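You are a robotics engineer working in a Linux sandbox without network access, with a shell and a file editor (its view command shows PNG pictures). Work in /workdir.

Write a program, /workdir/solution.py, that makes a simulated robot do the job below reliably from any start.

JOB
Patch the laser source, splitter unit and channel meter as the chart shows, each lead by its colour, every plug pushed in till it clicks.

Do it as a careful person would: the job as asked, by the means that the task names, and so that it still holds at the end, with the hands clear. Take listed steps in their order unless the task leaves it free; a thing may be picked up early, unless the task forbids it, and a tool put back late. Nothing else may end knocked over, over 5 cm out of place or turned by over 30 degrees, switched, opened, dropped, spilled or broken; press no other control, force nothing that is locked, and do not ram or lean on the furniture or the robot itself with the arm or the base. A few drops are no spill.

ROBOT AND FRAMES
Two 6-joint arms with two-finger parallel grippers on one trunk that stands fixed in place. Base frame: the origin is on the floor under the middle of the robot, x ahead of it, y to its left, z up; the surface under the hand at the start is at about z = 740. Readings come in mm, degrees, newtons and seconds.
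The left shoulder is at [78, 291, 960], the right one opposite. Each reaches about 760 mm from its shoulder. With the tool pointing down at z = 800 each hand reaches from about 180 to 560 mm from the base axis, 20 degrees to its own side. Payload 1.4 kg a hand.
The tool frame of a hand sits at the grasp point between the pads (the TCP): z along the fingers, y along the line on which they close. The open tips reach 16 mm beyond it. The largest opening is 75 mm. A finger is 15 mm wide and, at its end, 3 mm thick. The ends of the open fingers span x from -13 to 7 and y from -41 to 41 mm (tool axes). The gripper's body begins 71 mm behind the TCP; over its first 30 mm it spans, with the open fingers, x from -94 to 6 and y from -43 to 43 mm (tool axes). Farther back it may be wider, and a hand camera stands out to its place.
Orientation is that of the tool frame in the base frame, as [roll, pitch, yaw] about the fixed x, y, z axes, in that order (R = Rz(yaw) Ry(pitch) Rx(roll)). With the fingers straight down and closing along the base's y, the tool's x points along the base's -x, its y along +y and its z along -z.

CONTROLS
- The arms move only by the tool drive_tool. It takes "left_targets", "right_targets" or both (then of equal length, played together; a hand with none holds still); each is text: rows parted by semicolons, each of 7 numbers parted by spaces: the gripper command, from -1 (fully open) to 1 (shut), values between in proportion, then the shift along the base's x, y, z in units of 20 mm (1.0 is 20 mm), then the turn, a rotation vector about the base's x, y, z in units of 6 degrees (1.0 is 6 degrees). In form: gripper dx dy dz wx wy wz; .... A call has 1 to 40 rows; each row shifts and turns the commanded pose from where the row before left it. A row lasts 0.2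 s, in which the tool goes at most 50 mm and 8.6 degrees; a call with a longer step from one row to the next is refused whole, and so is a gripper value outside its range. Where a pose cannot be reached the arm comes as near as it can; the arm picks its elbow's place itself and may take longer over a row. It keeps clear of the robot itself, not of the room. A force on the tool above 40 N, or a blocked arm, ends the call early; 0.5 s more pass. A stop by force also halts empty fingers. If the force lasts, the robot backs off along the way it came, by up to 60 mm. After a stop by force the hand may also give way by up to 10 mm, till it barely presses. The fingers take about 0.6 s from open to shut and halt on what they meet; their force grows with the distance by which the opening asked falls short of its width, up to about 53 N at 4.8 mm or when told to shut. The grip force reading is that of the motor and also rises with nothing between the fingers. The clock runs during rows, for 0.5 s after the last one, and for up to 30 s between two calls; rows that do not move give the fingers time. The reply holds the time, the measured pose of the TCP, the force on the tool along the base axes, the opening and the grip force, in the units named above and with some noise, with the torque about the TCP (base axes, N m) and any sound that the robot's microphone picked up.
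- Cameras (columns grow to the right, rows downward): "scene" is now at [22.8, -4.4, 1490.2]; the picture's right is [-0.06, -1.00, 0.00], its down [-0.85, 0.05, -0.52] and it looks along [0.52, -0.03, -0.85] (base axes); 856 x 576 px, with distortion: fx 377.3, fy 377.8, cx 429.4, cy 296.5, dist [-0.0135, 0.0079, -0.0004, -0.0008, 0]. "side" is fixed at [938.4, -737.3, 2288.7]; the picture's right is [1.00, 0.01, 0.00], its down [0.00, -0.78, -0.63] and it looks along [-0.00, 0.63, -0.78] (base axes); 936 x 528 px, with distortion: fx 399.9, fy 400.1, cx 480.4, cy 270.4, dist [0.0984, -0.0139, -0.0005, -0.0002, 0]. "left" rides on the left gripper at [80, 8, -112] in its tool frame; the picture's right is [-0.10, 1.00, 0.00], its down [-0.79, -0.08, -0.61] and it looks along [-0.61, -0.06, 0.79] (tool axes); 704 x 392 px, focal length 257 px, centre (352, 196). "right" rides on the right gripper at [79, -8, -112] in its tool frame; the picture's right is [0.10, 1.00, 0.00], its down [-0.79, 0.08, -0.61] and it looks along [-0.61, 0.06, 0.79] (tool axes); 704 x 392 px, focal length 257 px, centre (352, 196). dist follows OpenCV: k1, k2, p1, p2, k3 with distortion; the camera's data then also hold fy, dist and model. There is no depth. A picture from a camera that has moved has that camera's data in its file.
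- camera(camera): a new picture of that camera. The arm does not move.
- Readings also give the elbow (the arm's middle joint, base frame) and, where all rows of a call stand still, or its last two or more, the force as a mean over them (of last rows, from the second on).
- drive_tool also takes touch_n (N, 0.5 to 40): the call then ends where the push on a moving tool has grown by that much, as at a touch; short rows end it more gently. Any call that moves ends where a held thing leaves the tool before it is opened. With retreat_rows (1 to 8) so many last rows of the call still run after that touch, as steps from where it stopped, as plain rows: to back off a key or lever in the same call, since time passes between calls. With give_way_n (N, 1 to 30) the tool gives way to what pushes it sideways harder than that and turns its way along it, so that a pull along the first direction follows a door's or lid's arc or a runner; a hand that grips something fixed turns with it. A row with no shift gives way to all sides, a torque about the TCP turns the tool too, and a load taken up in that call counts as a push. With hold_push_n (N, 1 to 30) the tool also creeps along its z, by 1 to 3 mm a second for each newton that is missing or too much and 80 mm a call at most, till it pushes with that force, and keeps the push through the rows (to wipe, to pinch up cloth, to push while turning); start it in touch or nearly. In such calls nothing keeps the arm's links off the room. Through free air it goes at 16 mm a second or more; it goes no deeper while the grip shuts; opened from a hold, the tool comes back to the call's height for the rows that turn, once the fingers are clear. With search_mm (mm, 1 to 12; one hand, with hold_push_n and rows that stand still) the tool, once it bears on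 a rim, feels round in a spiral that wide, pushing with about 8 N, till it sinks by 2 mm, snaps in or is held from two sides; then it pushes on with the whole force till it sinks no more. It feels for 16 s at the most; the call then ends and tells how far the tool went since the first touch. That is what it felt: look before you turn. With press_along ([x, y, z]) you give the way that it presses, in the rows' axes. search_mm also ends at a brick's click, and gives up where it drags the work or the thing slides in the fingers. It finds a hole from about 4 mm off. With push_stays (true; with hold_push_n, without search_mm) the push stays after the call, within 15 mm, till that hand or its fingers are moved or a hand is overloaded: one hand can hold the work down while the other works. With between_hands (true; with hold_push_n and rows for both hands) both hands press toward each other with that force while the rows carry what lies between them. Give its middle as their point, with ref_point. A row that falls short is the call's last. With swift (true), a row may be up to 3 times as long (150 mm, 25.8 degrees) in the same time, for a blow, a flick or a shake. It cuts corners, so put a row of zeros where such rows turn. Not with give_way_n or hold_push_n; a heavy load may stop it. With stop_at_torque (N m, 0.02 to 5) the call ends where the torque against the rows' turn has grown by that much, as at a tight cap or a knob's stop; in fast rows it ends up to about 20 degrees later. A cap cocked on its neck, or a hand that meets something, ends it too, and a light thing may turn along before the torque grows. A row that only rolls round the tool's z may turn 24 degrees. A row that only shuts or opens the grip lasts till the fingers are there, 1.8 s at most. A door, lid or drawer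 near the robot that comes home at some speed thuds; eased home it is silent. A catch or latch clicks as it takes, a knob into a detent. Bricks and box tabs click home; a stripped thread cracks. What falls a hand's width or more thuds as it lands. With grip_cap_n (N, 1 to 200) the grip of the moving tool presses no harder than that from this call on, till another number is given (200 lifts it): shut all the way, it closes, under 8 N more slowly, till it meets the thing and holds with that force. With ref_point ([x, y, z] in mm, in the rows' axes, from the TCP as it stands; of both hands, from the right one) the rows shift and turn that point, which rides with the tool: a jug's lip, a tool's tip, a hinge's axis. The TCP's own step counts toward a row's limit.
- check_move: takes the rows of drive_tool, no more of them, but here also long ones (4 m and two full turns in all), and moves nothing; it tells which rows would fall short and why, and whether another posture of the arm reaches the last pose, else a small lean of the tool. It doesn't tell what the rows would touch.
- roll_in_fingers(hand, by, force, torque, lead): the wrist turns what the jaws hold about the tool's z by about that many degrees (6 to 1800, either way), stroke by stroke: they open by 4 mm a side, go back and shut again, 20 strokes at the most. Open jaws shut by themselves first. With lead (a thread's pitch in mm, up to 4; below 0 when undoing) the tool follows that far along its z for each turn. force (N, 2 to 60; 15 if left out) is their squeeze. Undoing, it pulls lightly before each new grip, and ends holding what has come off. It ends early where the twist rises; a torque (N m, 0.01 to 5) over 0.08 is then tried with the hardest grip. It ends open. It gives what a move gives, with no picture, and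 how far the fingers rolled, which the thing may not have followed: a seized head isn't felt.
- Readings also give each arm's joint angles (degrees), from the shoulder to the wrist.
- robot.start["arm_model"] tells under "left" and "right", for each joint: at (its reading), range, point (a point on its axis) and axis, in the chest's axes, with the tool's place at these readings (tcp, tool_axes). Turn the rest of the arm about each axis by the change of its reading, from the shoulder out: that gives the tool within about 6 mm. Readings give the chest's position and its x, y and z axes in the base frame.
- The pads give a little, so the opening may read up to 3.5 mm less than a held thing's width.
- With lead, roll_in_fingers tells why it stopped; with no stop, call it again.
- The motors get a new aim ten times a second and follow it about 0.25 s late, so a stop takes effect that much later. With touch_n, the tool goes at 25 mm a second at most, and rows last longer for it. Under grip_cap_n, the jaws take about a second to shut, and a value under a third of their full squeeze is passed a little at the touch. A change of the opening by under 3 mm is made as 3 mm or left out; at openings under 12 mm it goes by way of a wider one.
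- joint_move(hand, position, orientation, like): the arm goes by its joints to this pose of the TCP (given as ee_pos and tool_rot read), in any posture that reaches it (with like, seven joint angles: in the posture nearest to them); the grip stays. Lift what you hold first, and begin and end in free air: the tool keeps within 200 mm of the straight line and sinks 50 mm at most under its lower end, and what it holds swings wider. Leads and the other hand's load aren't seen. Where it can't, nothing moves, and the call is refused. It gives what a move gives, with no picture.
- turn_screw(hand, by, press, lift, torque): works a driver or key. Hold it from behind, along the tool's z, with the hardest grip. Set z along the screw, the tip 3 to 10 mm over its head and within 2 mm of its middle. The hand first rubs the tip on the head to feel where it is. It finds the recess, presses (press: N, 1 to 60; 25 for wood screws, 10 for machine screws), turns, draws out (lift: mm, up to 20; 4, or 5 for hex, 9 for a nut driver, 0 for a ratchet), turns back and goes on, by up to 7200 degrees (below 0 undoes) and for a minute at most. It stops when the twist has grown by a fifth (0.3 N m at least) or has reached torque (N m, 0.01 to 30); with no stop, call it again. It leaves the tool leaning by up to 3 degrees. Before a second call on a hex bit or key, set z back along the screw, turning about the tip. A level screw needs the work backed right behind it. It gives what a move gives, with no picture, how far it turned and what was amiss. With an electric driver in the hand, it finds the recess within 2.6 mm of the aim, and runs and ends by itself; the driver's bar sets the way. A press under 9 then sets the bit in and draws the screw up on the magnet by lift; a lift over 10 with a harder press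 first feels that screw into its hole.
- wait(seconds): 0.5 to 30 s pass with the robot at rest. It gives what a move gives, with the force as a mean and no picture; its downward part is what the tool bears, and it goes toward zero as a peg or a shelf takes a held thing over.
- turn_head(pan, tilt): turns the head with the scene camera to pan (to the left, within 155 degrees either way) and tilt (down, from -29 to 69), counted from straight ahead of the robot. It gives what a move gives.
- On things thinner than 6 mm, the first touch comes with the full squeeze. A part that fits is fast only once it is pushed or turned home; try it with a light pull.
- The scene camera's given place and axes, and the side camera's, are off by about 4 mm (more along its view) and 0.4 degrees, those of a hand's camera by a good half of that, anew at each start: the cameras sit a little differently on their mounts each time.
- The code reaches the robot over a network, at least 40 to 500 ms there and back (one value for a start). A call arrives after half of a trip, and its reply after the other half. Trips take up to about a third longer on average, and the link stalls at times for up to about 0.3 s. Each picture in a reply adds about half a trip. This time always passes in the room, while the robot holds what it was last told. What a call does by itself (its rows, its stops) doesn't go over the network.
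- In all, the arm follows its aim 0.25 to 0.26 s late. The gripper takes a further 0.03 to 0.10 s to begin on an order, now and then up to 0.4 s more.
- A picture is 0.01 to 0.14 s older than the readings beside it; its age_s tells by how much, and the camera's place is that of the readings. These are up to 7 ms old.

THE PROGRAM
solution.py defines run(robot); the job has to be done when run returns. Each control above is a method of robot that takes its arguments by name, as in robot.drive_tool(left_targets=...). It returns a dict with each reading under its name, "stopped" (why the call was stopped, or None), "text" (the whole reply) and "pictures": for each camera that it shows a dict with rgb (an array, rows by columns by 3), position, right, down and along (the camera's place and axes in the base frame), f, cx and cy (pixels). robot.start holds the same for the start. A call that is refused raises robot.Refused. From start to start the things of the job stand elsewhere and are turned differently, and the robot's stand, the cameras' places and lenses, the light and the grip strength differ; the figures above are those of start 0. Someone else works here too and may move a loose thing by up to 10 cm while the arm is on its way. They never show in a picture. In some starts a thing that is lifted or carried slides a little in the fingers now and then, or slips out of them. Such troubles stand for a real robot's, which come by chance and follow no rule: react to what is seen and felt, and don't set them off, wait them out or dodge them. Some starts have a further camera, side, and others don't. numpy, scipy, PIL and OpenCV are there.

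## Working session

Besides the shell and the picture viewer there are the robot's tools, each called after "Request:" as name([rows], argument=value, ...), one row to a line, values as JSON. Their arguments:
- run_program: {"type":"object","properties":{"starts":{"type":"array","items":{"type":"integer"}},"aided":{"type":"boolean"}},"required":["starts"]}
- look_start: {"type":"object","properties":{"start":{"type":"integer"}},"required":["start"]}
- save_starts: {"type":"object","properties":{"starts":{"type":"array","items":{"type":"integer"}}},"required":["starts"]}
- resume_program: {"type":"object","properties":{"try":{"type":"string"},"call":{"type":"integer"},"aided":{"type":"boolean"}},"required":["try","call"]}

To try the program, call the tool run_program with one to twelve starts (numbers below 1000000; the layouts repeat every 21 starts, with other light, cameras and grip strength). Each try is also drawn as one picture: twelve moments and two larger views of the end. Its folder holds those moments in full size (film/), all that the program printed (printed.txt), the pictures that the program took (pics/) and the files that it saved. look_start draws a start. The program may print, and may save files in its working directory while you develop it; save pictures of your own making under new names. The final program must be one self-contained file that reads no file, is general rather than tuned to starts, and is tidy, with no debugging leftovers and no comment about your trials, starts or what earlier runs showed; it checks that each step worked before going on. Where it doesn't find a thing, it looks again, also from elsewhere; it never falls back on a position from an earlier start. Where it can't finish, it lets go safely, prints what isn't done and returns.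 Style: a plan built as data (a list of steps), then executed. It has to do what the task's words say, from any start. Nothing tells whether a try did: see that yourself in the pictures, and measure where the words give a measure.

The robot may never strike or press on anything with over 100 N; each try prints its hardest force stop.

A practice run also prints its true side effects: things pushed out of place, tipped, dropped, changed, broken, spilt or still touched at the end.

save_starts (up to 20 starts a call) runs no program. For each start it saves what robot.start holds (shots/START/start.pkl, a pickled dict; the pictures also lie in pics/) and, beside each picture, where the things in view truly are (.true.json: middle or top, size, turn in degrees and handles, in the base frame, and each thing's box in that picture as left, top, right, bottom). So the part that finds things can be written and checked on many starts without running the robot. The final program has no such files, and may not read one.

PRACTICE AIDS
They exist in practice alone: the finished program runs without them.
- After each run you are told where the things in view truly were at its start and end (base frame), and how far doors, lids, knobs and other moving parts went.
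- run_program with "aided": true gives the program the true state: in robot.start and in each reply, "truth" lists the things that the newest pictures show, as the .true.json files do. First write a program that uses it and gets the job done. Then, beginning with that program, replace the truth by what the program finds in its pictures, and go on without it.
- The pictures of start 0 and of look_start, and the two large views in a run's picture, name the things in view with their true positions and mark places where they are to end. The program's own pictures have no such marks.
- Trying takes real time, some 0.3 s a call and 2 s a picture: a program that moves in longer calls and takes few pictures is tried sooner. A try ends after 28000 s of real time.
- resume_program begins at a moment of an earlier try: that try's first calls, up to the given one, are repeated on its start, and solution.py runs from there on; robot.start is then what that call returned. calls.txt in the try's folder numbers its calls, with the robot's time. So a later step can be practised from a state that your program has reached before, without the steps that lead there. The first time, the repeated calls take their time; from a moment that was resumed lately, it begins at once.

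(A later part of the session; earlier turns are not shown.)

```bash
cd /workdir && cat src/g_job.py
```

```text
# ---------------------------------------------------------------- the job

# Places of the TCP for a look at the bench (y toward the arm's own side), and the hand's yaw that way.
SURVEYS = [[((-90, 220, 170), 0), ((-230, 220, 170), 0)],
           [((-60, 100, 120), 0), ((-160, 60, 120), 0), ((-60, 220, 120), 0), ((-160, 200, 120), 0),
            ((-200, 330, 150), 40), ((-110, 340, 130), 0), ((-100, 120, 120), -50), ((-100, 180, 120), 50)]]
PORT_GROUPS = (("OUT", "IN"), ("1", "2", "3", "4"), ("A", "B", "C", "D"))
STROKES = (12, 17, 22, 27, 32)
FIRM_STROKES = (24, 31, 38)
ROUNDS = 4
Choice = namedtuple("Choice", "cost hand grip")


def same_stance(choice, other):
    return choice.hand is other.hand and abs(wrapped(choice.grip.skew - other.grip.skew)) < 60


def off_path(point, path):
    """How far a point lies from a line with corners, seen from above."""
    points = np.vstack([np.linspace(start, end, 40) for start, end in zip(path, path[1:])])
    return np.linalg.norm((points - point)[:, :2], axis=1).min()


class Job:
    """The steps of the job, and what they have found out so far."""

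    def __init__(self, robot):
        self.link, self.panel = Link(robot), Panel()
        self.bench = Bench(self.panel)
        self.hands = {name: Hand(self.link, name, self.panel) for name in HANDS}
        self.panel_guess = PANEL_GUESS
        self.chart = {}
        self.home = set()
        self.shunned = {port: [] for port in PORTS}
        self.bad_places = {port: [] for port in PORTS}
        self.on_side = set()
        self.busy = self.hold = None

    def other(self, hand):
        return next(other for other in self.hands.values() if other is not hand)

    def use(self, hand):
        """Give this hand the bench to itself."""
        if self.busy is not hand:
            self.other(hand).park()
        self.busy = hand
        return hand

    def hands_for(self, port):
        """Both hands, the one nearer to this port first."""
        return sorted(self.hands.values(), key=lambda hand: abs(hand.calibration.shoulder_place()[1] - PORTS[port]))

    # Looking

    def calibrate(self, name):
        hand = self.use(self.hands[name])
        calibrate(hand, self.panel_guess)
        self.panel_guess = hand.chain.points[0] - hand.calibration.shoulder_place()
        LOG('cal', name, self.panel_guess, len(hand.calibration.views), list(self.panel.labels))

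    def read_chart(self):
        hand = self.busy
        for camera in ((-40, -40, 260), (-20, -100, 230), (-80, 20, 280), (-60, -160, 260)):
            tool = hand.pose_to_see(np.array(camera, float), (340, -50, 150), 105)
            if hand.white is not None and hand.solve(tool) is not None:
                hand.go(tool)
                self.chart = read_chart(hand.look())
                if self.chart:
                    return
        raise Trouble("the chart cannot be read")

    def look_from(self, hand, tool, gape=OPEN):
        self.use(hand).rise(min(TRAVEL_Z, tool[2, 3]))
        hand.gape = gape
        hand.go(tool)

    def survey(self, colours):
        """Look over the bench, from more and more places, till the loose plugs of these colours are known."""
        for places in SURVEYS:
            for hand in sorted(self.hands.values(), key=lambda hand: hand is not self.busy):
                for (x, y, z), yaw in places:
                    if all(len(self.bench.loose(colour)) == self.bench.count_loose(colour) for colour in colours):
                        return
                    tool = pose((x, hand.side * y - 50, z), tool_axes(hand.side * yaw, 0))
                    if hand.solve(tool) is not None:
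                        self.look_from(hand, tool)
                        self.bench.update(hand.look())

    def port_views(self, ports):
        """Well-placed pictures of these ports from above, from one place after another."""
        middle = np.mean([port_point(port) for port in ports], axis=0)
        for hand in self.hands_for(ports[len(ports) // 2]):
            for offset in ((-95, 0, 125), (-125, 25, 115), (-125, -25, 115), (-160, 0, 110)):
                tool = hand.pose_to_see(middle + offset, middle - 20 * EX, 130)
                tool[2, 3] = max(tool[2, 3], HOVER_Z)
                if hand.solve(tool) is not None:
                    self.look_from(hand, tool)
                    view = hand.look()
                    self.bench.update(view)
                    if view.placed:
                        yield view

    def inspect(self, ports):
        """See what sits in these ports, and give how deep."""
        depths, unclear = {}, list(ports)
        for view in self.port_views(ports):
            for port in list(unclear):
                depth = depth_in_port(view, self.chart[port], port)
                if depth is not None:
                    self.panel.filled[port], depths[port] = self.chart[port], depth
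                elif mouth_shows(view, port):
                    self.panel.filled.pop(port, None)
                else:
                    continue
                if depth is None or depth < SEATED_X - 2:
                    self.home.discard(port)
                unclear.remove(port)
            if not unclear:
                break
        return depths

    # Planning

    def choose(self, colour, plug, grips, port=None, shunned=(), stance=None, margin=4):
        """The least awkward way to take this plug; with a port, a way in which it can then go into that."""
        costs = {grip: grip_cost(self.bench, colour, plug, grip, margin) + sum(likeness(grip, bad) for bad in shunned)
                 for grip in grips}
        choices = [Choice(cost + 0.3 * (hand is not self.busy), hand, grip)
                   for grip, cost in costs.items() for hand in self.hands.values() if cost < np.inf]
        choices = [choice._replace(cost=choice.cost + 2 * (stance is not None and not same_stance(choice, stance)))
                   for choice in choices]
        suits = {}
        for cost, hand, grip in sorted(choices, key=lambda choice: choice.cost):
            plugger, tilt = (self.other(hand), TAKING_TILT) if grip in GIVING_GRIPS else (hand, grip.tilt)
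            if (plugger, tilt) not in suits:
                suits[plugger, tilt] = port is None or reaches_port(plugger, port, plain_hold(tilt))
            if (suits[plugger, tilt] and reaches_down(hand, grip_pose(plug, grip))
                    and hover_pose(hand, plug, grip) is not None):
                return Choice(cost, hand, grip)
        return Choice(np.inf, None, None)

    def decide(self, port, plug, stance=None):
        """A grip to plug in or hand over if there is a fair one, else one to move the plug to a better place."""
        colour, shunned = self.chart[port], self.shunned[port]
        direct = self.choose(colour, plug, GIVING_GRIPS if port in self.on_side else PLUGGING_GRIPS, port, shunned, stance)
        direct = direct._replace(cost=direct.cost - 3 * (port in self.on_side))
        if direct.cost < 4.5:
            return direct
        for margin in (4, 1.5):
            indirect = self.choose(colour, plug, PLUGGING_GRIPS + MOVING_GRIPS, None, shunned, stance, margin)
            if indirect.hand is not None:
                return direct if direct.cost < indirect.cost + 2 else indirect
        return None

    def lookout(self, port, plug):
        """A way to stand over a plug that no hand can take, for a closer look."""
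        for skew, hand in product((0, 180), self.hands_for(port)):
            if hover_pose(hand, plug, Grip(20, skew, 0, BODY)) is not None:
                return Choice(np.inf, hand, Grip(20, skew, 0, BODY))
        raise Hopeless(f"no hand reaches the {self.chart[port]} plug")

    def pair_up(self, colour):
        """Each empty port of this colour with the loose plug that suits it better."""
        ports = [port for port in PORTS if self.chart[port] == colour and port not in self.panel.filled]

        def effort(pairs):
            return sum(min(self.choose(colour, plug, PLUGGING_GRIPS, port).cost, 6) + abs(plug[1, 3] - PORTS[port]) / 60
                       for port, plug in pairs)

        plugs = self.bench.loose(colour)
        return min((list(zip(order, plugs)) for order in (ports, ports[::-1])), key=effort)

    def partner(self, port):
        return next(other for other in PORTS if other != port and self.chart[other] == self.chart[port])

    def pairs(self):
        return {port: plug for colour in HUES for port, plug in self.pair_up(colour)}

    def plan_set_up(self):
        steps = [("calibrate", name) for name, hand in self.hands.items() if hand.white is None]
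        return steps if self.chart else steps[:1] + [("read_chart",)] + steps[1:]

    def plan_survey(self):
        return [("survey", HUES)]

    def plan_clearing(self):
        """The steps that bring plugs away from the units' fronts, the nearest to them first."""
        bound = [(port, plug) for port, plug in self.pairs().items() if wall_bound(self.bench, plug, 6)]
        return [("clear", *pair) for pair in sorted(bound, key=lambda pair: -pair[1][0, 3])]

    def plan_patching(self):
        """The steps that are still to do. A plug goes in before those whose leads would come to hang over it."""
        pairs = self.pairs()
        steps = [("press", port) for port in self.panel.filled if port not in self.home]

        def harm(port):
            partner, loop = self.partner(port), port_point(port) - 110 * EX
            end = place(pairs[partner], BOOT_END) if partner in pairs else port_point(partner) - 110 * EX
            near = [place(plug, PLUG_MIDDLE) for other, plug in pairs.items() if other not in (port, partner)]
            covering = sum(np.clip(1.4 - off_path(middle, [port_point(port), loop, end]) / 30, 0, 1) for middle in near)
            crowding = sum(2 * (middle[0] > -90 and abs(middle[1] - PORTS[port]) < 170) for middle in near)
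            trapping = partner in pairs and wall_bound(self.bench, self.left_by(port, pairs[partner]), 6)
            x, y = pairs[port][:2, 3]
            return covering + crowding + 8 * trapping + np.hypot(x, 2 * max(abs(y + 50) - 230, 0)) / 150

        while pairs:
            port = min(pairs, key=harm)
            steps += [("patch", port, pairs.pop(port)), ("press", port)]
            partner = self.partner(port)
            if partner in pairs:
                pairs[partner] = self.left_by(port, pairs[partner])
        return steps + [("inspect", ports) for ports in PORT_GROUPS]

    @staticmethod
    def left_by(port, plug):
        """Where a plug lies once its lead's other end has gone into this port."""
        return dragged(plug, port_point(port) + BOOT_END - 20 * EX)

    def free_spot(self, port, near):
        """A bare place near here for the held plug, from which it can be taken straight to its port."""
        hold, colour = self.hold, self.hold.colour
        grid = np.array([(x, y, LYING_Z, 0, 0, heading(near) + yaw) for x, y, yaw in product(
            range(-204, -43, 10), range(-460, 350, 14), (0, -20, 20, -45, 45, -75, 75))])
        plugs = poses(grid) @ pose(-PLUG_MIDDLE)
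        along = (plugs @ np.array([(x, 0, 0, 1) for x in (-3, -22, -40, -60, -90)]).T)[:, :3].swapaxes(1, 2)
        clutter = (np.maximum([10, 20, 10, 5, 0] - self.bench.clearance_at(colour, along), 0).sum(1)
                   + self.bench.overhang_at(along) @ [0.2, 0.5, 0.3, 0.3, 0.3])
        again = sum(np.maximum(35 - np.linalg.norm(along[:, 1] - place(old, PLUG_MIDDLE), axis=1), 0)
                    for old in self.bad_places[port])
        shift = along[:, 3, :2] - place(near, BOOT_END)[:2]
        anchors = [port_point(name) + BOOT_END for name, other in self.panel.filled.items() if other == colour]
        ends = anchors + [place(plug, BOOT_END) for plug in self.bench.loose(colour)] + [place(near, BOOT_END)]
        stretch = np.maximum(np.linalg.norm(along[:, 3] - ends[0], axis=1) - LEAD_LENGTH + 30 * len(anchors), 0)
        costs = (clutter / 3 + again / 12 + np.linalg.norm(shift, axis=1) / 80 + np.maximum(-shift @ near[:2, 0], 0) / 60
                 + np.abs(wrapped(grid[:, 5] - heading(near))) / 45 + stretch / (1 if anchors else 20)
                 + np.maximum(grid[:, 0] + 75, 0) / 40)
        pluggers = [hand for hand in self.hands.values() if reaches_port(hand, port, plain_hold(30))]
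        needs = [(pluggers, Grip(30, 0, 0, BODY))]
        if port in self.on_side:
            needs.append(([self.other(hand) for hand in pluggers], GIVING_GRIPS[0]))

        def can_take(plug, hands, grip):
            tools = [grip_pose(plug, grip._replace(skew=skew)) for skew in (-9, 9)]
            return (all(has_room(self.bench, tool, 20, 8) for tool in tools)
                    and any(all(reaches_down(hand, tool) for tool in tools) for hand in hands))

        while costs.min() < np.inf:
            best = np.argmin(costs)
            plug, tool = plugs[best], hold.resting(plugs[best])
            if (all(can_take(plug, *need) for need in needs[::-1])
                    and has_room(self.bench, tool, 20, 8) and reaches_down(hold.hand, tool)):
                return plug
            costs[(np.abs(grid - grid[best]) < [11, 30, 1, 1, 1, 1]).all(1)] = np.inf
        raise Trouble(f"there is no free place for the {colour} plug")

    # Working

    def hover(self, port, near):
        """Bring a hand over the nearest loose plug of this port's colour; give its pose and the grip for it, if any."""
        colour = self.chart[port]
        for looks_left in range(5, -1, -1):
            self.survey([colour])
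            if not self.bench.loose(colour):
                raise Hopeless(f"no loose {colour} plug shows")
            plug = min(self.bench.loose(colour), key=lambda plug: apart(plug, near))
            stance = self.decide(port, plug) or self.lookout(port, plug)
            self.look_from(stance.hand, hover_pose(stance.hand, plug, stance.grip), 45)
            found = find_near(self.bench, stance.hand, colour, plug)
            if found is not None:
                near, choice = found, self.decide(port, found, stance)
                LOG(' fetch', colour, port, near[:3, 3], round(heading(near)), *((choice.hand.name, choice.grip, round(choice.cost, 1)) if choice else ()), TRUTH(colour, near))
                if choice is None:
                    return found, None
                if same_stance(choice, stance) and apart(found, plug) < 40:
                    return found, choice.grip
                if looks_left < 4:
                    self.look_from(choice.hand, hover_pose(choice.hand, found, choice.grip), 45)
                    return found, choice.grip
        raise Trouble(f"the {colour} plug is not where it was seen")

    def pick_up(self, port, plug, grip):
        """Take the plug, and tell whether it sits squarely in the fingers."""
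        hand, colour = self.busy, self.chart[port]
        self.shunned[port].append(grip)
        plug, tool, height = straddle(hand, colour, plug, grip)
        square = grip in PLUGGING_GRIPS + GIVING_GRIPS and height < 3.5
        if square and abs(grip.skew) > 15:
            plug, tool = square_up(hand, colour, plug, tool, grip)
        width = shut_on(hand, colour, *((2.5, 8) if grip.along == BOOT else (7.5, 11.8 + abs(grip.lean) / 8)))
        self.shunned[port].clear()
        if grip.along != BOOT and not grip.lean:
            known, on_side = port in self.on_side, width < FLAT_WIDTHS[0]
            self.on_side = self.on_side - {port} | ({port} if on_side else set())
            if on_side != known and grip in PLUGGING_GRIPS + GIVING_GRIPS:
                raise Trouble(f"the {colour} plug lies on its {'narrow' if on_side else 'broad'} side")
        self.hold = Hold(hand, colour, held_pose(plug, tool, grip), grip.lean * np.sign(np.cos(np.radians(grip.skew))))
        self.bench.forget(colour, plug)
        self.bad_places[port].append(plug)
        ahead = place(plug, corners(np.arange(grip.along + 8, 1), np.arange(-8, 9), (0,)))
        if np.sum(self.bench.foreign_at(colour, ahead)) > 15 and not grip.lean:
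            LOG('  draw back')
            hand.nudge([*(plug[:2, 0] * grip.along), 6, 0, 0, 0], speed=8.0)
        return square and width < FLAT_WIDTHS[1] and (width < FLAT_WIDTHS[0]) == (grip in GIVING_GRIPS)

    def tow(self, port, trapped):
        """Draw a plug that no hand can take away from the units, by its lead's other end; give its new place."""
        colour, partner = self.chart[port], self.partner(port)
        others = [plug for plug in self.bench.loose(colour) if apart(plug, trapped) > 30]
        other, grip = self.hover(partner, others[0]) if others else (None, None)
        if grip is None:
            raise Hopeless(f"no hand can take the {colour} plug where it lies")
        self.pick_up(partner, other, grip)
        self.bad_places[partner].clear()
        hand, boot, tool = self.busy, place(trapped, BOOT_END) * [1, 1, 0], self.busy.tool()
        start = place(tool @ self.hold.pose, BOOT_END)
        side = np.sign(start[1] - boot[1])
        first = np.degrees(np.arctan2(boot[0] - start[0], abs(start[1] - boot[1])))
        for last in (50, 44, 38, 32, 26, 20):
            arc = [(angle, TOW_SPAN - 15) for angle in np.linspace(first, last, 4)]
            arc.append((last, TOW_SPAN + max(boot[0] + 38, 25) / np.sin(np.radians(last))))
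            ends = [boot + turn("z", side * (90 + angle)) @ [span, 0, TOW_Z] for angle, span in arc]
            tools = [pose(end - start) @ tool for end in ends]
            if all(hand.solve(tool) is not None for tool in tools):
                hand.rise(60, speed=12.0)
                hand.go(*tools, speed=18.0)
                towed = dragged(trapped, ends[-1], TOW_SPAN)
                LOG('  tow', last, ends[-1], trapped[:3, 3], '->', towed[:3, 3], heading(towed))
                self.bench.sighted[colour] = [towed]
                hand.go(tools[-2], tools[1], speed=25.0)
                self.put_down(partner, pose(place(towed, BOOT_END) - place(trapped, BOOT_END)) @ other)
                return towed
        raise Trouble(f"the {hand.name} hand has no room to tow the {colour} lead")

    def put_down(self, port, near=None):
        """Lay the held plug at a better place, and give that."""
        hand = self.busy
        here = hand.tool() @ self.hold.pose
        spot = self.free_spot(port, here if near is None else near)
        close = apart(spot, here) < 90
        LOG('  move to', spot[:3, 3], heading(spot), self.hold.lean)
        hand.rise(35 if close else CARRY_Z, speed=12.0)
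        lay_down(self.hold, spot, max(hand.tool()[2, 3] - self.hold.resting(spot)[2, 3], 25) if close else 55)
        self.bench.sighted[self.hold.colour].insert(0, spot)
        self.hold = None
        hand.rise(70, speed=15.0)
        return spot

    def hand_over(self, port):
        """Pass the held plug to the other hand, whose pads meet it on its other two faces."""
        giver, taker = self.busy, self.other(self.busy)
        giver.rise(CARRY_Z, speed=15.0)
        held = offer(self.hold, taker, (PORTS[port] + PORTS[self.partner(port)]) / 2)
        try:
            self.hold, self.busy = take_over(self.hold, taker, held), taker
        finally:
            self.other(self.busy).back_off()
            self.other(self.busy).park()

    def plug_in(self, port):
        hand, hold = self.busy, self.hold
        hand.rise(50, speed=12.0)
        hold.check()
        hand.rise(CARRY_Z)
        way = [at_port(port, hold.pose, *spot) for spot in ((-70, 50), (-14, 45))]
        hand.go(*[tool for tool in way if hand.solve(tool) is not None], speed=25.0)
        hand.go(at_port(port, hold.pose, -14), speed=15.0)
        enter(hold, port)
        self.panel.filled[port] = hold.colour
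        self.push_home(port, STROKES)

    def push_home(self, port, forces):
        hold, self.hold = self.hold, None
        if press_home(hold, port, forces):
            self.home.add(port)
        LOG('  pressed', port, port in self.home, hold.nose(port), TRUTH(hold.colour, pose(port_point(port))))
        self.let_go()

    def let_go(self):
        self.hold = None
        self.busy.release()
        self.busy.rise(HOVER_Z, speed=12.0)

    def recover(self, port, trouble):
        """Free the hand after a step that did not work, laying down what it holds; give that place."""
        print(f"port {port}: {trouble}")
        LOG('TROUBLE', port, trouble)
        hand = self.busy
        if self.hold and hand.read("opening") > 2:
            try:
                if self.hold.nose(port)[0] > -20 and abs(self.hold.nose(port)[2]) < 20:
                    hand.nudge([-25, 0, 0, 0, 0, 0], speed=8.0)
                    hand.rise(CARRY_Z)
                return self.put_down(port)
            except Trouble as second:
                print(f"port {port}: {second}")
                LOG('TROUBLE2', port, second)
        self.let_go()
        return None

    def clear(self, port, near):
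        """Move the plug that lay near here away from the units."""
        self.patch(port, near, only_clear=True)

    def patch(self, port, near, only_clear=False):
        """Put a plug of the chart's colour, the one that lay near here, into this port."""
        for _ in range(8):
            if port in self.panel.filled:
                return
            try:
                near, grip = self.hover(port, near)
                if only_clear and not wall_bound(self.bench, near, 6):
                    return
                if grip is None:
                    near = self.tow(port, near)
                    continue
                ready = self.pick_up(port, near, grip) and not only_clear
                if ready and grip in GIVING_GRIPS:
                    self.hand_over(port)
                if ready and reaches_port(self.busy, port, self.hold.pose):
                    self.plug_in(port)
                else:
                    near = self.put_down(port)
            except Hopeless:
                raise
            except Trouble as trouble:
                spot = self.recover(port, trouble)
                near = near if spot is None else spot

    def press(self, port):
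        """Take a plug that is in its port but has not clicked by a flatter grip, which can push harder."""
        if port in self.home:
            return
        ways = [(hand, tilt) for tilt in (50, 42, 35) for hand in self.hands_for(port)
                if reaches_port(hand, port, port_hold(tilt))]
        for hand, tilt in ways[:2]:
            depth = self.inspect([port]).get(port, 5) if port in self.panel.filled else None
            if port not in self.panel.filled:
                return
            self.use(hand).rise(HOVER_Z)
            self.hold = take_in_port(hand, self.chart[port], port, depth, tilt)
            self.push_home(port, FIRM_STROKES)
            if port in self.home:
                return

    def park(self):
        self.busy.rise(TRAVEL_Z)
        self.busy.gape = OPEN
        self.busy.park()

    def execute(self, plan):
        for name, *arguments in plan:
            try:
                getattr(self, name)(*arguments)
            except Trouble as trouble:
                print(f"{name}: {trouble}")
                LOG('TROUBLE3', name, trouble)
                with suppress(Trouble):
                    self.let_go()

    def work(self):
        for _ in range(ROUNDS):
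            self.execute(self.plan_set_up())
            if not self.plan_set_up():
                for make_plan in (self.plan_survey, self.plan_clearing, self.plan_survey, self.plan_patching):
                    plan = make_plan()
                    LOG('plan', ' '.join(f'{step[1]}({step[2][0, 3]:.0f},{step[2][1, 3]:.0f})' for step in plan if len(step) > 2))
                    self.execute(plan)
            if len(self.home) == len(PORTS):
                break
        self.execute([("park",)])

    def report(self):
        empty = [port for port in PORTS if port not in self.panel.filled]
        loose = [port for port in self.panel.filled if port not in self.home]
        for ports, state in ((empty, "no plug is in"), (loose, "no click was heard at")):
            if ports:
                print(f"Not done: {state} {', '.join(ports)}.")
        if not empty and not loose:
            print("All ten plugs have clicked and show seated.")


def run(robot):
    job = Job(robot)
    job.work()
    job.report()
```

```bash
cd /workdir && cat src/bb_plug.py src/d_bench.py; cat build.sh final.sh devrun.py lg4.sh lg2.sh
```

```text
# ---------------------------------------------------------------- a plug in a picture

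HUES = {"red": 2.0, "orange": 21.0, "yellow": 56.0, "green": 143.0, "blue": -138.0}


def block(front, back, width, height, chamfer):
    """The corners of a bar with cut edges."""
    ring = [(y * (width / 2 - cut), z * (height / 2 - chamfer + cut))
            for y in (-1, 1) for z in (-1, 1) for cut in (0, chamfer)]
    ends = [(y * (width / 2 - chamfer), z * (height / 2 - chamfer)) for y in (-1, 1) for z in (-1, 1)]
    return np.array([(x, *spot) for x in (front - chamfer, back + chamfer) for spot in ring]
                    + [(x, *spot) for x in (front, back) for spot in ends])


def cone(front, back, front_radius, back_radius):
    angles = np.arange(16) * np.pi / 8
    return np.array([(x, radius * np.cos(angle), radius * np.sin(angle))
                     for x, radius in ((front, front_radius), (back, back_radius)) for angle in angles])


# The plug's frame: the origin in the middle of the nose's end, x forward, z up as it lies.
PLUG_PARTS = [block(0, -9.2, 8.5, 7.1, 0.3), block(-9.2, -30.8, 11, 9.8, 0.8), cone(-30.8, -55, 3.75, 1.95)]
PARTS_ON_SIDE = [part[:, [0, 2, 1]] for part in PLUG_PARTS]
PLUG_MIDDLE = np.array([-18.0, 0.0, 0.0])
BOOT_END = np.array([-55.0, 0.0, 0.0])
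LYING_Z = 4.9
LYING_SPREADS = (6, 6, 0.6, 1, 2, 12)
WORK_AREA = [(-320, -560, 0), (130, 370, 10)]


def heading(frame):
    return np.degrees(np.arctan2(frame[1, 0], frame[0, 0]))


def apart(plug, other):
    return np.linalg.norm(place(plug, PLUG_MIDDLE) - place(other, PLUG_MIDDLE))


def tints(rgb, white):
    """For each lead colour, how strongly each pixel shows it."""
    red, green, blue = np.moveaxis(rgb * (white.mean() / white), -1, 0)
    chroma = np.dstack([red - (green + blue) / 2, 0.866 * (green - blue)]).astype(np.float32)
    smooth = cv2.GaussianBlur(chroma, (0, 0), 0.8)
    hue = np.degrees(np.arctan2(smooth[..., 1], smooth[..., 0]))
    offs = np.array([np.abs(wrapped(hue - own)) for own in HUES.values()])
    return {colour: np.maximum(chroma @ np.float32([np.cos(np.radians(own)), np.sin(np.radians(own))]), 0)
            * (off <= np.minimum(offs.min(0), 22)) for (colour, own), off in zip(HUES.items(), offs)}


def coloured(view, colour):
    """The pixels that are more than half covered by something of this colour."""
    tint = view.tints[colour]
    return (tint > 8 + 0.15 * view.grey) & (tint > 0.4 * cv2.dilate(tint, np.ones((3, 3))))


def outline(view, plug, parts, front):
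    """Points of the plug, behind this front, that make its outline in this view, and the outward way at each."""
    corners = [view.project(place(plug, part)).astype(np.float32) for part in parts]
    hulls = [cv2.convexHull(pixels, returnPoints=False)[:, 0] for pixels in corners]
    points, normals = [], []
    for index, (part, pixels, hull) in enumerate(zip(parts, corners, hulls)):
        others = [corners[other][hulls[other]] for other in range(len(hulls)) if other != index]
        for first, second in zip(hull, np.roll(hull, -1)):
            way = pixels[second] - pixels[first]
            count = min(int(np.linalg.norm(way) / 1.5), 12)
            for share in (np.arange(count) + 0.5) / max(count, 1):
                normal = np.array([way[1], -way[0]]) / np.linalg.norm(way)
                beyond = tuple(map(float, pixels[first] + share * way + normal))
                point = part[first] + share * (part[second] - part[first])
                if -54 < point[0] < front and all(cv2.pointPolygonTest(other, beyond, True) < -1 for other in others):
                    points.append(point)
                    normals.append(normal)
    return np.reshape(points, (-1, 3)), np.reshape(normals, (-1, 2))


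def outline_sightings(view, colour, plug, radius, parts, front):
    """Sightings of the plug's outline within so many pixels of where it should be, and how many were sought."""
    points, normals = outline(view, plug, parts, front)
    starts = view.project(place(plug, points))
    offsets = np.arange(-radius - 1.5, radius + 1.6, 0.5)
    pixels = starts[:, None] + offsets[:, None] * normals[:, None]
    shown = view.holds(pixels).all(1)
    found = []
    if shown.any():
        profiles = view.sample(view.tints[colour], pixels[shown])
        for point, normal, start, profile in zip(points[shown], normals[shown], starts[shown], profiles):
            inside, outside = profile[:-6], profile[6:]
            level = (inside + outside) / 2
            crossings = np.nonzero((inside > 10) & (outside < 0.35 * inside)
                                   & (profile[3:-3] >= level) & (profile[4:-2] < level))[0]
            if len(crossings):
                at = crossings[np.argmin(np.abs(offsets[crossings + 3]))]
                offset = offsets[at + 3] + 0.5 * (profile[at + 3] - level[at]) / (profile[at + 3] - profile[at + 4])
                found.append([*point, *normal, normal @ start + offset, 0.5 if point[0] > -31.5 else 1.0])
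    return np.reshape(found, (-1, 7)), len(points)


def fit_plug(view, colour, expected, spreads, radii, parts=PLUG_PARTS, front=1.0):
    """The plug's pose near the expected one, and the share of its outline that shows there.

    The spreads are those of shifts along, and turns about, the plug's own axes.
    """
    axes = np.kron(np.eye(2), expected[:3, :3])
    covariance = axes @ np.diag(np.square(spreads)) @ axes.T
    plug, share = expected, 0.0
    for radius in radii:
        sightings, sought = outline_sightings(view, colour, plug, radius, parts, front)
        if len(sightings) < 6:
            return plug, 0.0

        def misses_at(plugs):
            return sighting_misses(view, sightings, np.linalg.inv(plugs) @ view.camera)

        plug = fit_pose(misses_at, plug, expected, covariance, (2.0 * radius, radius, 1.5))
        share = np.sum(np.abs(misses_at(plug)) < 1.7) / sought
    return plug, share


def fit_lying(view, colour, expected, spreads, radii):
    """The same for a plug on the bench, which may lie on its narrow side and so seem farther off than it is."""
    flat, share = fit_plug(view, colour, expected, spreads, radii)
    other, other_share = fit_plug(view, colour, expected, spreads, radii, PARTS_ON_SIDE)
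    if flat[2, 3] < expected[2, 3] - 0.6 and other_share > share - 0.03 and other[2, 3] < LYING_Z + 1.5:
        return other, other_share
    return flat, share


def draw_parts(view, parts, shape, corner=(0, 0)):
    """The silhouette of some convex parts, in a picture whose top left pixel is the view's corner."""
    image = np.zeros(shape, np.uint8)
    for part in parts:
        hull = cv2.convexHull(np.round((view.project(part) - corner) * 8).astype(np.int32))
        cv2.fillConvexPoly(image, hull, 1, shift=3)
    return image


def match_plugs(view, mask, guesses, radius):
    """Each guess with how well its silhouette suits the mask, and the shift in pixels at which it does."""
    pixels = np.concatenate([view.project(place(guess, np.vstack(PLUG_PARTS))) for guess in guesses])
    corner = np.floor(pixels.min(0)) - 3
    size = np.minimum(np.ceil(pixels.max(0) - corner) + 4, 400).astype(int)
    columns, rows = (np.arange(-radius, count + radius) + low for count, low in zip(size, corner))
    grid = np.float32(np.meshgrid(columns, rows))
    window = cv2.remap(mask.astype(np.float32), grid[0], grid[1], cv2.INTER_NEAREST)
    matches = []
    for guess in guesses:
        template = draw_parts(view, [place(guess, part) for part in PLUG_PARTS], size[::-1], corner)
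        scores = cv2.matchTemplate(window, template.astype(np.float32), cv2.TM_CCOEFF_NORMED)
        _, score, _, spot = cv2.minMaxLoc(scores)
        matches.append((score, guess, np.array(spot) - radius))
    return sorted(matches, key=lambda match: -match[0])


def lying_plugs(view, colour, boxes):
    """The poses of the plugs of this colour that lie on the bench in this view, the clearest first."""
    mask = coloured(view, colour)
    radii = cv2.distanceTransform(mask.astype(np.uint8), cv2.DIST_L2, 5)
    rows, columns = np.nonzero((radii > 2.2) & (radii == cv2.dilate(radii, np.ones((9, 9)))))
    order = np.argsort(-radii[rows, columns])
    tried, found = [], []
    for row, column in zip(rows[order], columns[order]):
        middle = view.at_height([column, row], LYING_Z)
        way = middle - view.camera[:3, 3]
        scale = way @ view.camera[:3, 2] / view.focal
        if (not 3.4 < radii[row, column] * scale < 11 or np.linalg.norm(way) > min(520, -4.5 * way[2])
                or not inside(middle, WORK_AREA)
                or any(np.linalg.norm(middle - other) < 16 for other in tried)
                or inside(middle - np.outer(np.arange(0, 1, 0.01), way), boxes).any()):
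            continue
        tried.append(middle)
        guesses = [pose(middle, turn("z", yaw)) @ pose(-PLUG_MIDDLE) for yaw in range(0, 360, 12)]
        fits = []
        for _, guess, shift in match_plugs(view, mask, guesses, int(12 / scale))[:3]:
            start = moved(guess, [*(view.at_height(shift + [column, row], LYING_Z) - middle), 0, 0, 0])
            fits.append(fit_plug(view, colour, start, LYING_SPREADS, (3, 2, 2)))
        plug, share = max(fits, key=lambda fit: fit[1])
        if share > 0.62:
            found.append((plug, share))
            tried += [place(plug, [x, 0, 0]) for x in (-8, -22, -36)]
    return [plug for plug, _ in sorted(found, key=lambda fit: -fit[1])]


def inside(points, boxes, margin=0.0):
    """Which points lie in one of the boxes, each given by its lowest and its highest corner."""
    boxes = np.reshape(boxes, (-1, 2, 3))
    points = np.asarray(points)[..., None, :]
    return ((points > boxes[:, 0] - margin) & (points < boxes[:, 1] + margin)).all(-1).any(-1)


# ---------------------------------------------------------------- learning an arm's errors

# Places of the TCP (y toward the arm's own side, from the middle of its stretch), yaw and tilt.
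CALIBRATION_POSES = [((-130, 70, 140), 0, 38), ((-90, 140, 110), 0, 35), ((-70, 60, 75), 0, 35),
                     ((-90, 0, 110), 0, 35), ((-150, 60, 110), -40, 25), ((-150, 10, 110), 40, 25),
                     ((-200, 50, 130), 0, 20)]


def find_panel(hand, guess):
    """Look along the bench until the row of ports shows, and take a first fix from it."""
    for x, y, z in ((-160, 60, 170), (-160, 180, 170), (-160, -60, 170), (-120, 120, 150), (-200, 0, 200)):
        hand.calibration = Calibration(hand.chain, hand.mount, guess)
        tool = pose((x, hand.side * y - 0.5 * guess[1], z), tool_axes(0, 38))
        if hand.solve(tool) is None:
            continue
        hand.go(tool)
        view = hand.look()
        sightings = find_port_row(view)
        if sightings:
            kept = fit_camera(view, sightings, *hand.calibration.expect(view.joints))
            if len(kept) >= 14:
                hand.calibration.learn(view, kept, rounds=4)
                return
    raise Trouble(f"the {hand.name} camera does not find the row of ports")


def learn_fingertips(hand, views):
    """Tie the camera's seat to the open fingers, whose tips show in all its pictures."""
    lights = [view.rgb.max(2) for view in views]
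    lights += [np.max(lights, axis=0)] * 3
    view = views[0].without_pixels()
    view.camera = hand.calibration.seat()
    sightings = []
    for point in (FINGERTIP, FINGERTIP * [1, -1, 1]):
        pixels = [pixel for pixel in (fingertip_pixel(view, light, point) for light in lights) if pixel is not None]
        if not pixels:
            raise Trouble(f"the {hand.name} camera does not show the fingertips")
        sightings += point_sightings(point, np.median(pixels, axis=0), 0.7)
    hand.calibration.finger_sightings = (view, np.array(sightings))
    hand.calibration.refit(2)


def calibrate(hand, guess):
    """Learn an arm's errors, its camera's colour cast and the look of the labels."""
    find_panel(hand, guess)
    middle = np.clip(hand.calibration.shoulder_place()[1] - hand.side * 270, -220, 100)
    views = []
    for (x, y, z), yaw, tilt in CALIBRATION_POSES:
        tool = pose((x, middle + hand.side * y, z), tool_axes(hand.side * yaw, tilt))
        if hand.solve(tool) is not None:
            hand.go(tool)
            views.append(hand.look())
            hand.calibration.refit(1)
    views = [view for view in views if view.placed]
    if len(views) < 4:
        raise Trouble(f"the {hand.name} camera shows the ports from too few places")
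    learn_fingertips(hand, views)
    for view in views:
        view.camera, covariance = hand.calibration.expect(view.joints)
        if hand.panel.locate(view, covariance) is not None:
            hand.panel.collect_labels(view)
    hand.panel.settle_labels()
    bench = np.vstack([view.rgb[10:60, 200:500].reshape(-1, 3) for view in views])
    hand.white = np.median(bench, axis=0)


# ---------------------------------------------------------------- the chart

def read_chart(view):
    """The colour of each port, from the ten lines that leave the chart's row of ports."""
    face, pixels = view.flatten(view.rgb, (340, -50, 140), -EY, -turn("y", 25) @ EZ, (640, 220), 1.0)
    face = cv2.blur(face, (1, 5))
    paper = cv2.medianBlur(np.clip(face, 1, 255).astype(np.uint8), 15).astype(np.float32) + 1
    stripes = tints(100 * face / paper, np.ones(3))
    strongest = np.max(list(stripes.values()), axis=0) * view.holds(pixels)
    peaks = (strongest > 14) & (strongest == cv2.dilate(strongest, np.ones((1, 15))))
    names = np.array(list(stripes))[np.argmax(list(stripes.values()), axis=0)]
    readings = Counter()
    for row_names, row_peaks in zip(names, peaks):
        columns = np.nonzero(row_peaks)[0]
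        for first in range(len(columns) - len(PORTS) + 1):
            lines = columns[first:first + len(PORTS)]
            gaps = np.diff(lines) / np.median(np.diff(lines))
            spaced = np.all(gaps[[0, 5]] > 1.4) and np.all(np.abs(np.delete(gaps, [0, 5]) - 1) < 0.25)
            if spaced and set(Counter(row_names[lines]).values()) == {2}:
                readings[tuple(map(str, row_names[lines]))] += 1
    for colours, votes in readings.most_common(1):
        if votes >= 4 and votes > 0.7 * sum(readings.values()):
            return dict(zip(PORTS, colours))
    return None


# ---------------------------------------------------------------- the bench

class Bench:
    """What lies on the bench, as last seen: the loose plugs, and a map of the leads' colours."""
    CORNER = np.array([-400.0, -700.0])
    SHAPE = (520, 1400)
    UNSEEN, BARE = -1, 0
    NUMBERS = {colour: number for number, colour in enumerate(HUES, 1)}

    def __init__(self, panel):
        self.panel = panel
        self.sighted = {colour: [] for colour in HUES}
        self.map = np.full(self.SHAPE, self.UNSEEN, np.int8)
        cells = np.moveaxis(np.indices(self.SHAPE), 0, -1) + self.CORNER
        self.points = np.dstack([cells, np.full(self.SHAPE, 2.0)])

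    def boxes(self):
        """What stands up from the bench: the units, their ports and the plugs in them."""
        return UNITS + [port_point(name) + [(-52, -6, -8), (0, 6, 5)] for name in self.panel.filled]

    def overhang_at(self, points):
        """How deep these points lie under the leads that come down from the ports."""
        aside = np.abs(points[..., 1:2] - [PORTS[name] for name in self.panel.filled]).min(-1, initial=100)
        return np.clip(np.minimum(26 - aside, points[..., 0] + 140), 0, 15)

    def update(self, view):
        """Take in the leads and the loose plugs that this view shows, and give those plugs."""
        pixels = view.project(self.points).astype(np.float32)
        marks = np.zeros(view.grey.shape, np.int16)
        for colour, number in self.NUMBERS.items():
            marks[coloured(view, colour)] = number
        marks[view.hidden] = self.UNSEEN
        seen = cv2.remap(marks, pixels[..., 0], pixels[..., 1], cv2.INTER_NEAREST, borderValue=self.UNSEEN)
        near = np.linalg.norm(self.points - view.camera[:3, 3], axis=-1) < min(480, 2.2 * view.camera[2, 3])
        fresh = near & (seen != self.UNSEEN)
        self.map[fresh] = seen[fresh]
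        found = {colour: lying_plugs(view, colour, self.boxes()) for colour in HUES}
        for colour, plugs in found.items():
            self.sighted[colour] = plugs + [old for old in self.sighted[colour] if not self.gone(colour, old)
                                            and all(apart(old, plug) > 30 for plug in plugs)]
        return found

    def gone(self, colour, plug):
        marks = self.marks_at(place(plug, corners(np.arange(-40, 1), np.arange(-14, 15), (0,))))
        return np.mean(marks == self.UNSEEN) < 0.2 and np.mean(marks == self.NUMBERS[colour]) < 0.05

    def count_loose(self, colour):
        return 2 - list(self.panel.filled.values()).count(colour)

    def loose(self, colour):
        return self.sighted[colour][:self.count_loose(colour)]

    def forget(self, colour, plug):
        self.sighted[colour] = [other for other in self.sighted[colour] if apart(other, plug) > 30]

    def cells(self, points):
        cells = np.clip(np.round(points[..., :2] - self.CORNER).astype(int), 0, np.array(self.SHAPE) - 1)
        return cells[..., 0], cells[..., 1]

    def marks_at(self, points):
        return self.map[self.cells(points)]

    def foreign_at(self, colour, points):
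        marks = self.marks_at(points)
        return (marks > self.BARE) & (marks != self.NUMBERS[colour])

    def clearance_at(self, colour, points):
        """How far these points lie from other leads, from this one's other plug and from what has not been seen."""
        free = (self.map == self.BARE) | (self.map == self.NUMBERS[colour])
        for plug in self.loose(colour):
            free[self.cells(place(plug, corners(np.arange(-70, 1), (-5, 5), (0,))))] = False
        return cv2.distanceTransform(free.astype(np.uint8), cv2.DIST_L2, 5)[self.cells(points)]
# sh build.sh            -> practice solution.py ; sh build.sh STATE [code] -> resume wrapper
cd /workdir; cat src/*.py > core.py
python3 - "$@" <<'P'
import sys
a=''.join(','+repr(x) for x in sys.argv[1:])
open('solution.py','w').write(f"import sys; sys.path.insert(0,'/workdir')\nimport devrun\ndef run(robot): devrun.run(robot{a})\n")
P
# self-contained solution.py without the practice hooks
cd /workdir; cat src/*.py | grep -v "^ *LOG(" > solution.py; grep -n "LOG\|TRUTH\|SAVE" solution.py; python3 -c "import ast;ast.parse(open('solution.py').read())"
"""practice wrapper: logs, saved states, resume (resume.txt: state file [python statements])"""
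import sys,os,zlib,pickle,shutil; sys.path.insert(0,'/workdir')
import core,devlog
from core import *
core.LOG=LOG=devlog.LOG; core.TRUTH=TRUTH=devlog.TRUTH; core.SAVE=devlog.SAVE
devlog.hook(vars(core))
def save(job):
    link=job.link; keep=(link.robot,link.readings,job.bench.points,job.panel.label_patches)
    link.robot=None; link.readings={k:v for k,v in keep[1].items() if k!='pictures'}; job.bench.points=None; job.panel.label_patches={}
    open(f"st_{devlog.N['calls']}.pkl",'wb').write(zlib.compress(pickle.dumps((job,dict(devlog.N)))))
    link.robot,link.readings,job.bench.points,job.panel.label_patches=keep
def load(name,robot=None):
    job,N=pickle.loads(zlib.decompress(open(name,'rb').read())); job.bench.points=Bench(None).points
    job.link.robot=robot
    if robot: job.link.readings.update(robot.start); devlog.N.update(N,pics=0)
    devlog.G['job']=job
    return job
for _n in ('hover','press','put_down','plug_in'):
    def _w(f):
        def g(self,*a,**k):
            if self.link.robot and not (f.__name__=='press' and a[0] in self.home): save(self)
            return f(self,*a,**k)
        return g
    setattr(Job,_n,_w(getattr(Job,_n)))
def run(robot,state=None,code='job.work()'):
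    shutil.copy('/workdir/core.py','core_used.py')
    try:
        if state is None: return core.run(robot)
        job=load('/workdir/runs/'+state,robot); exec(code,dict(globals(),job=job))
    finally: devlog.SAVE(devlog.G['job'])
_load=load
def load(name,robot=None):
    job=_load(name,robot)
    for k,v in dict(bad_places={p:[] for p in PORTS},on_side=set()).items():
        if not hasattr(job,k): setattr(job,k,v)
    return job
sh lg2.sh $1 "fetch|TROUBLE|move to|opening|offer|taken|plan .|tow|pressed|regrip|stuck|!|drive|find_near" 150 | sed -E 's/(-?[0-9]+)\.[0-9]{1,2}([] ])/\1\2/g; s/ t9[01] z740-75[01]?\)?//; s/pressed (.*) True .*/OK \1/; s/^\[([0-9]+) p ?([0-9]+) +[0-9]+\]/\1 p\2/' | uniq -f 2
# very compact log: sh lg2.sh RUN [regex] [width]
grep -v "opening 10\.[1-4]\|stroke .*\] 0 \|was blocked\| cal \|  low \|   near " runs/$1/dev.txt | grep -E "${2:-.}" | cut -c1-${3:-170} | sed 's/Grip(tilt=/G(/; s/ skew=//; s/ lean=//; s/ along=//; s/   */ /g; s/\[ /[/g; s/ \]/]/g'
```

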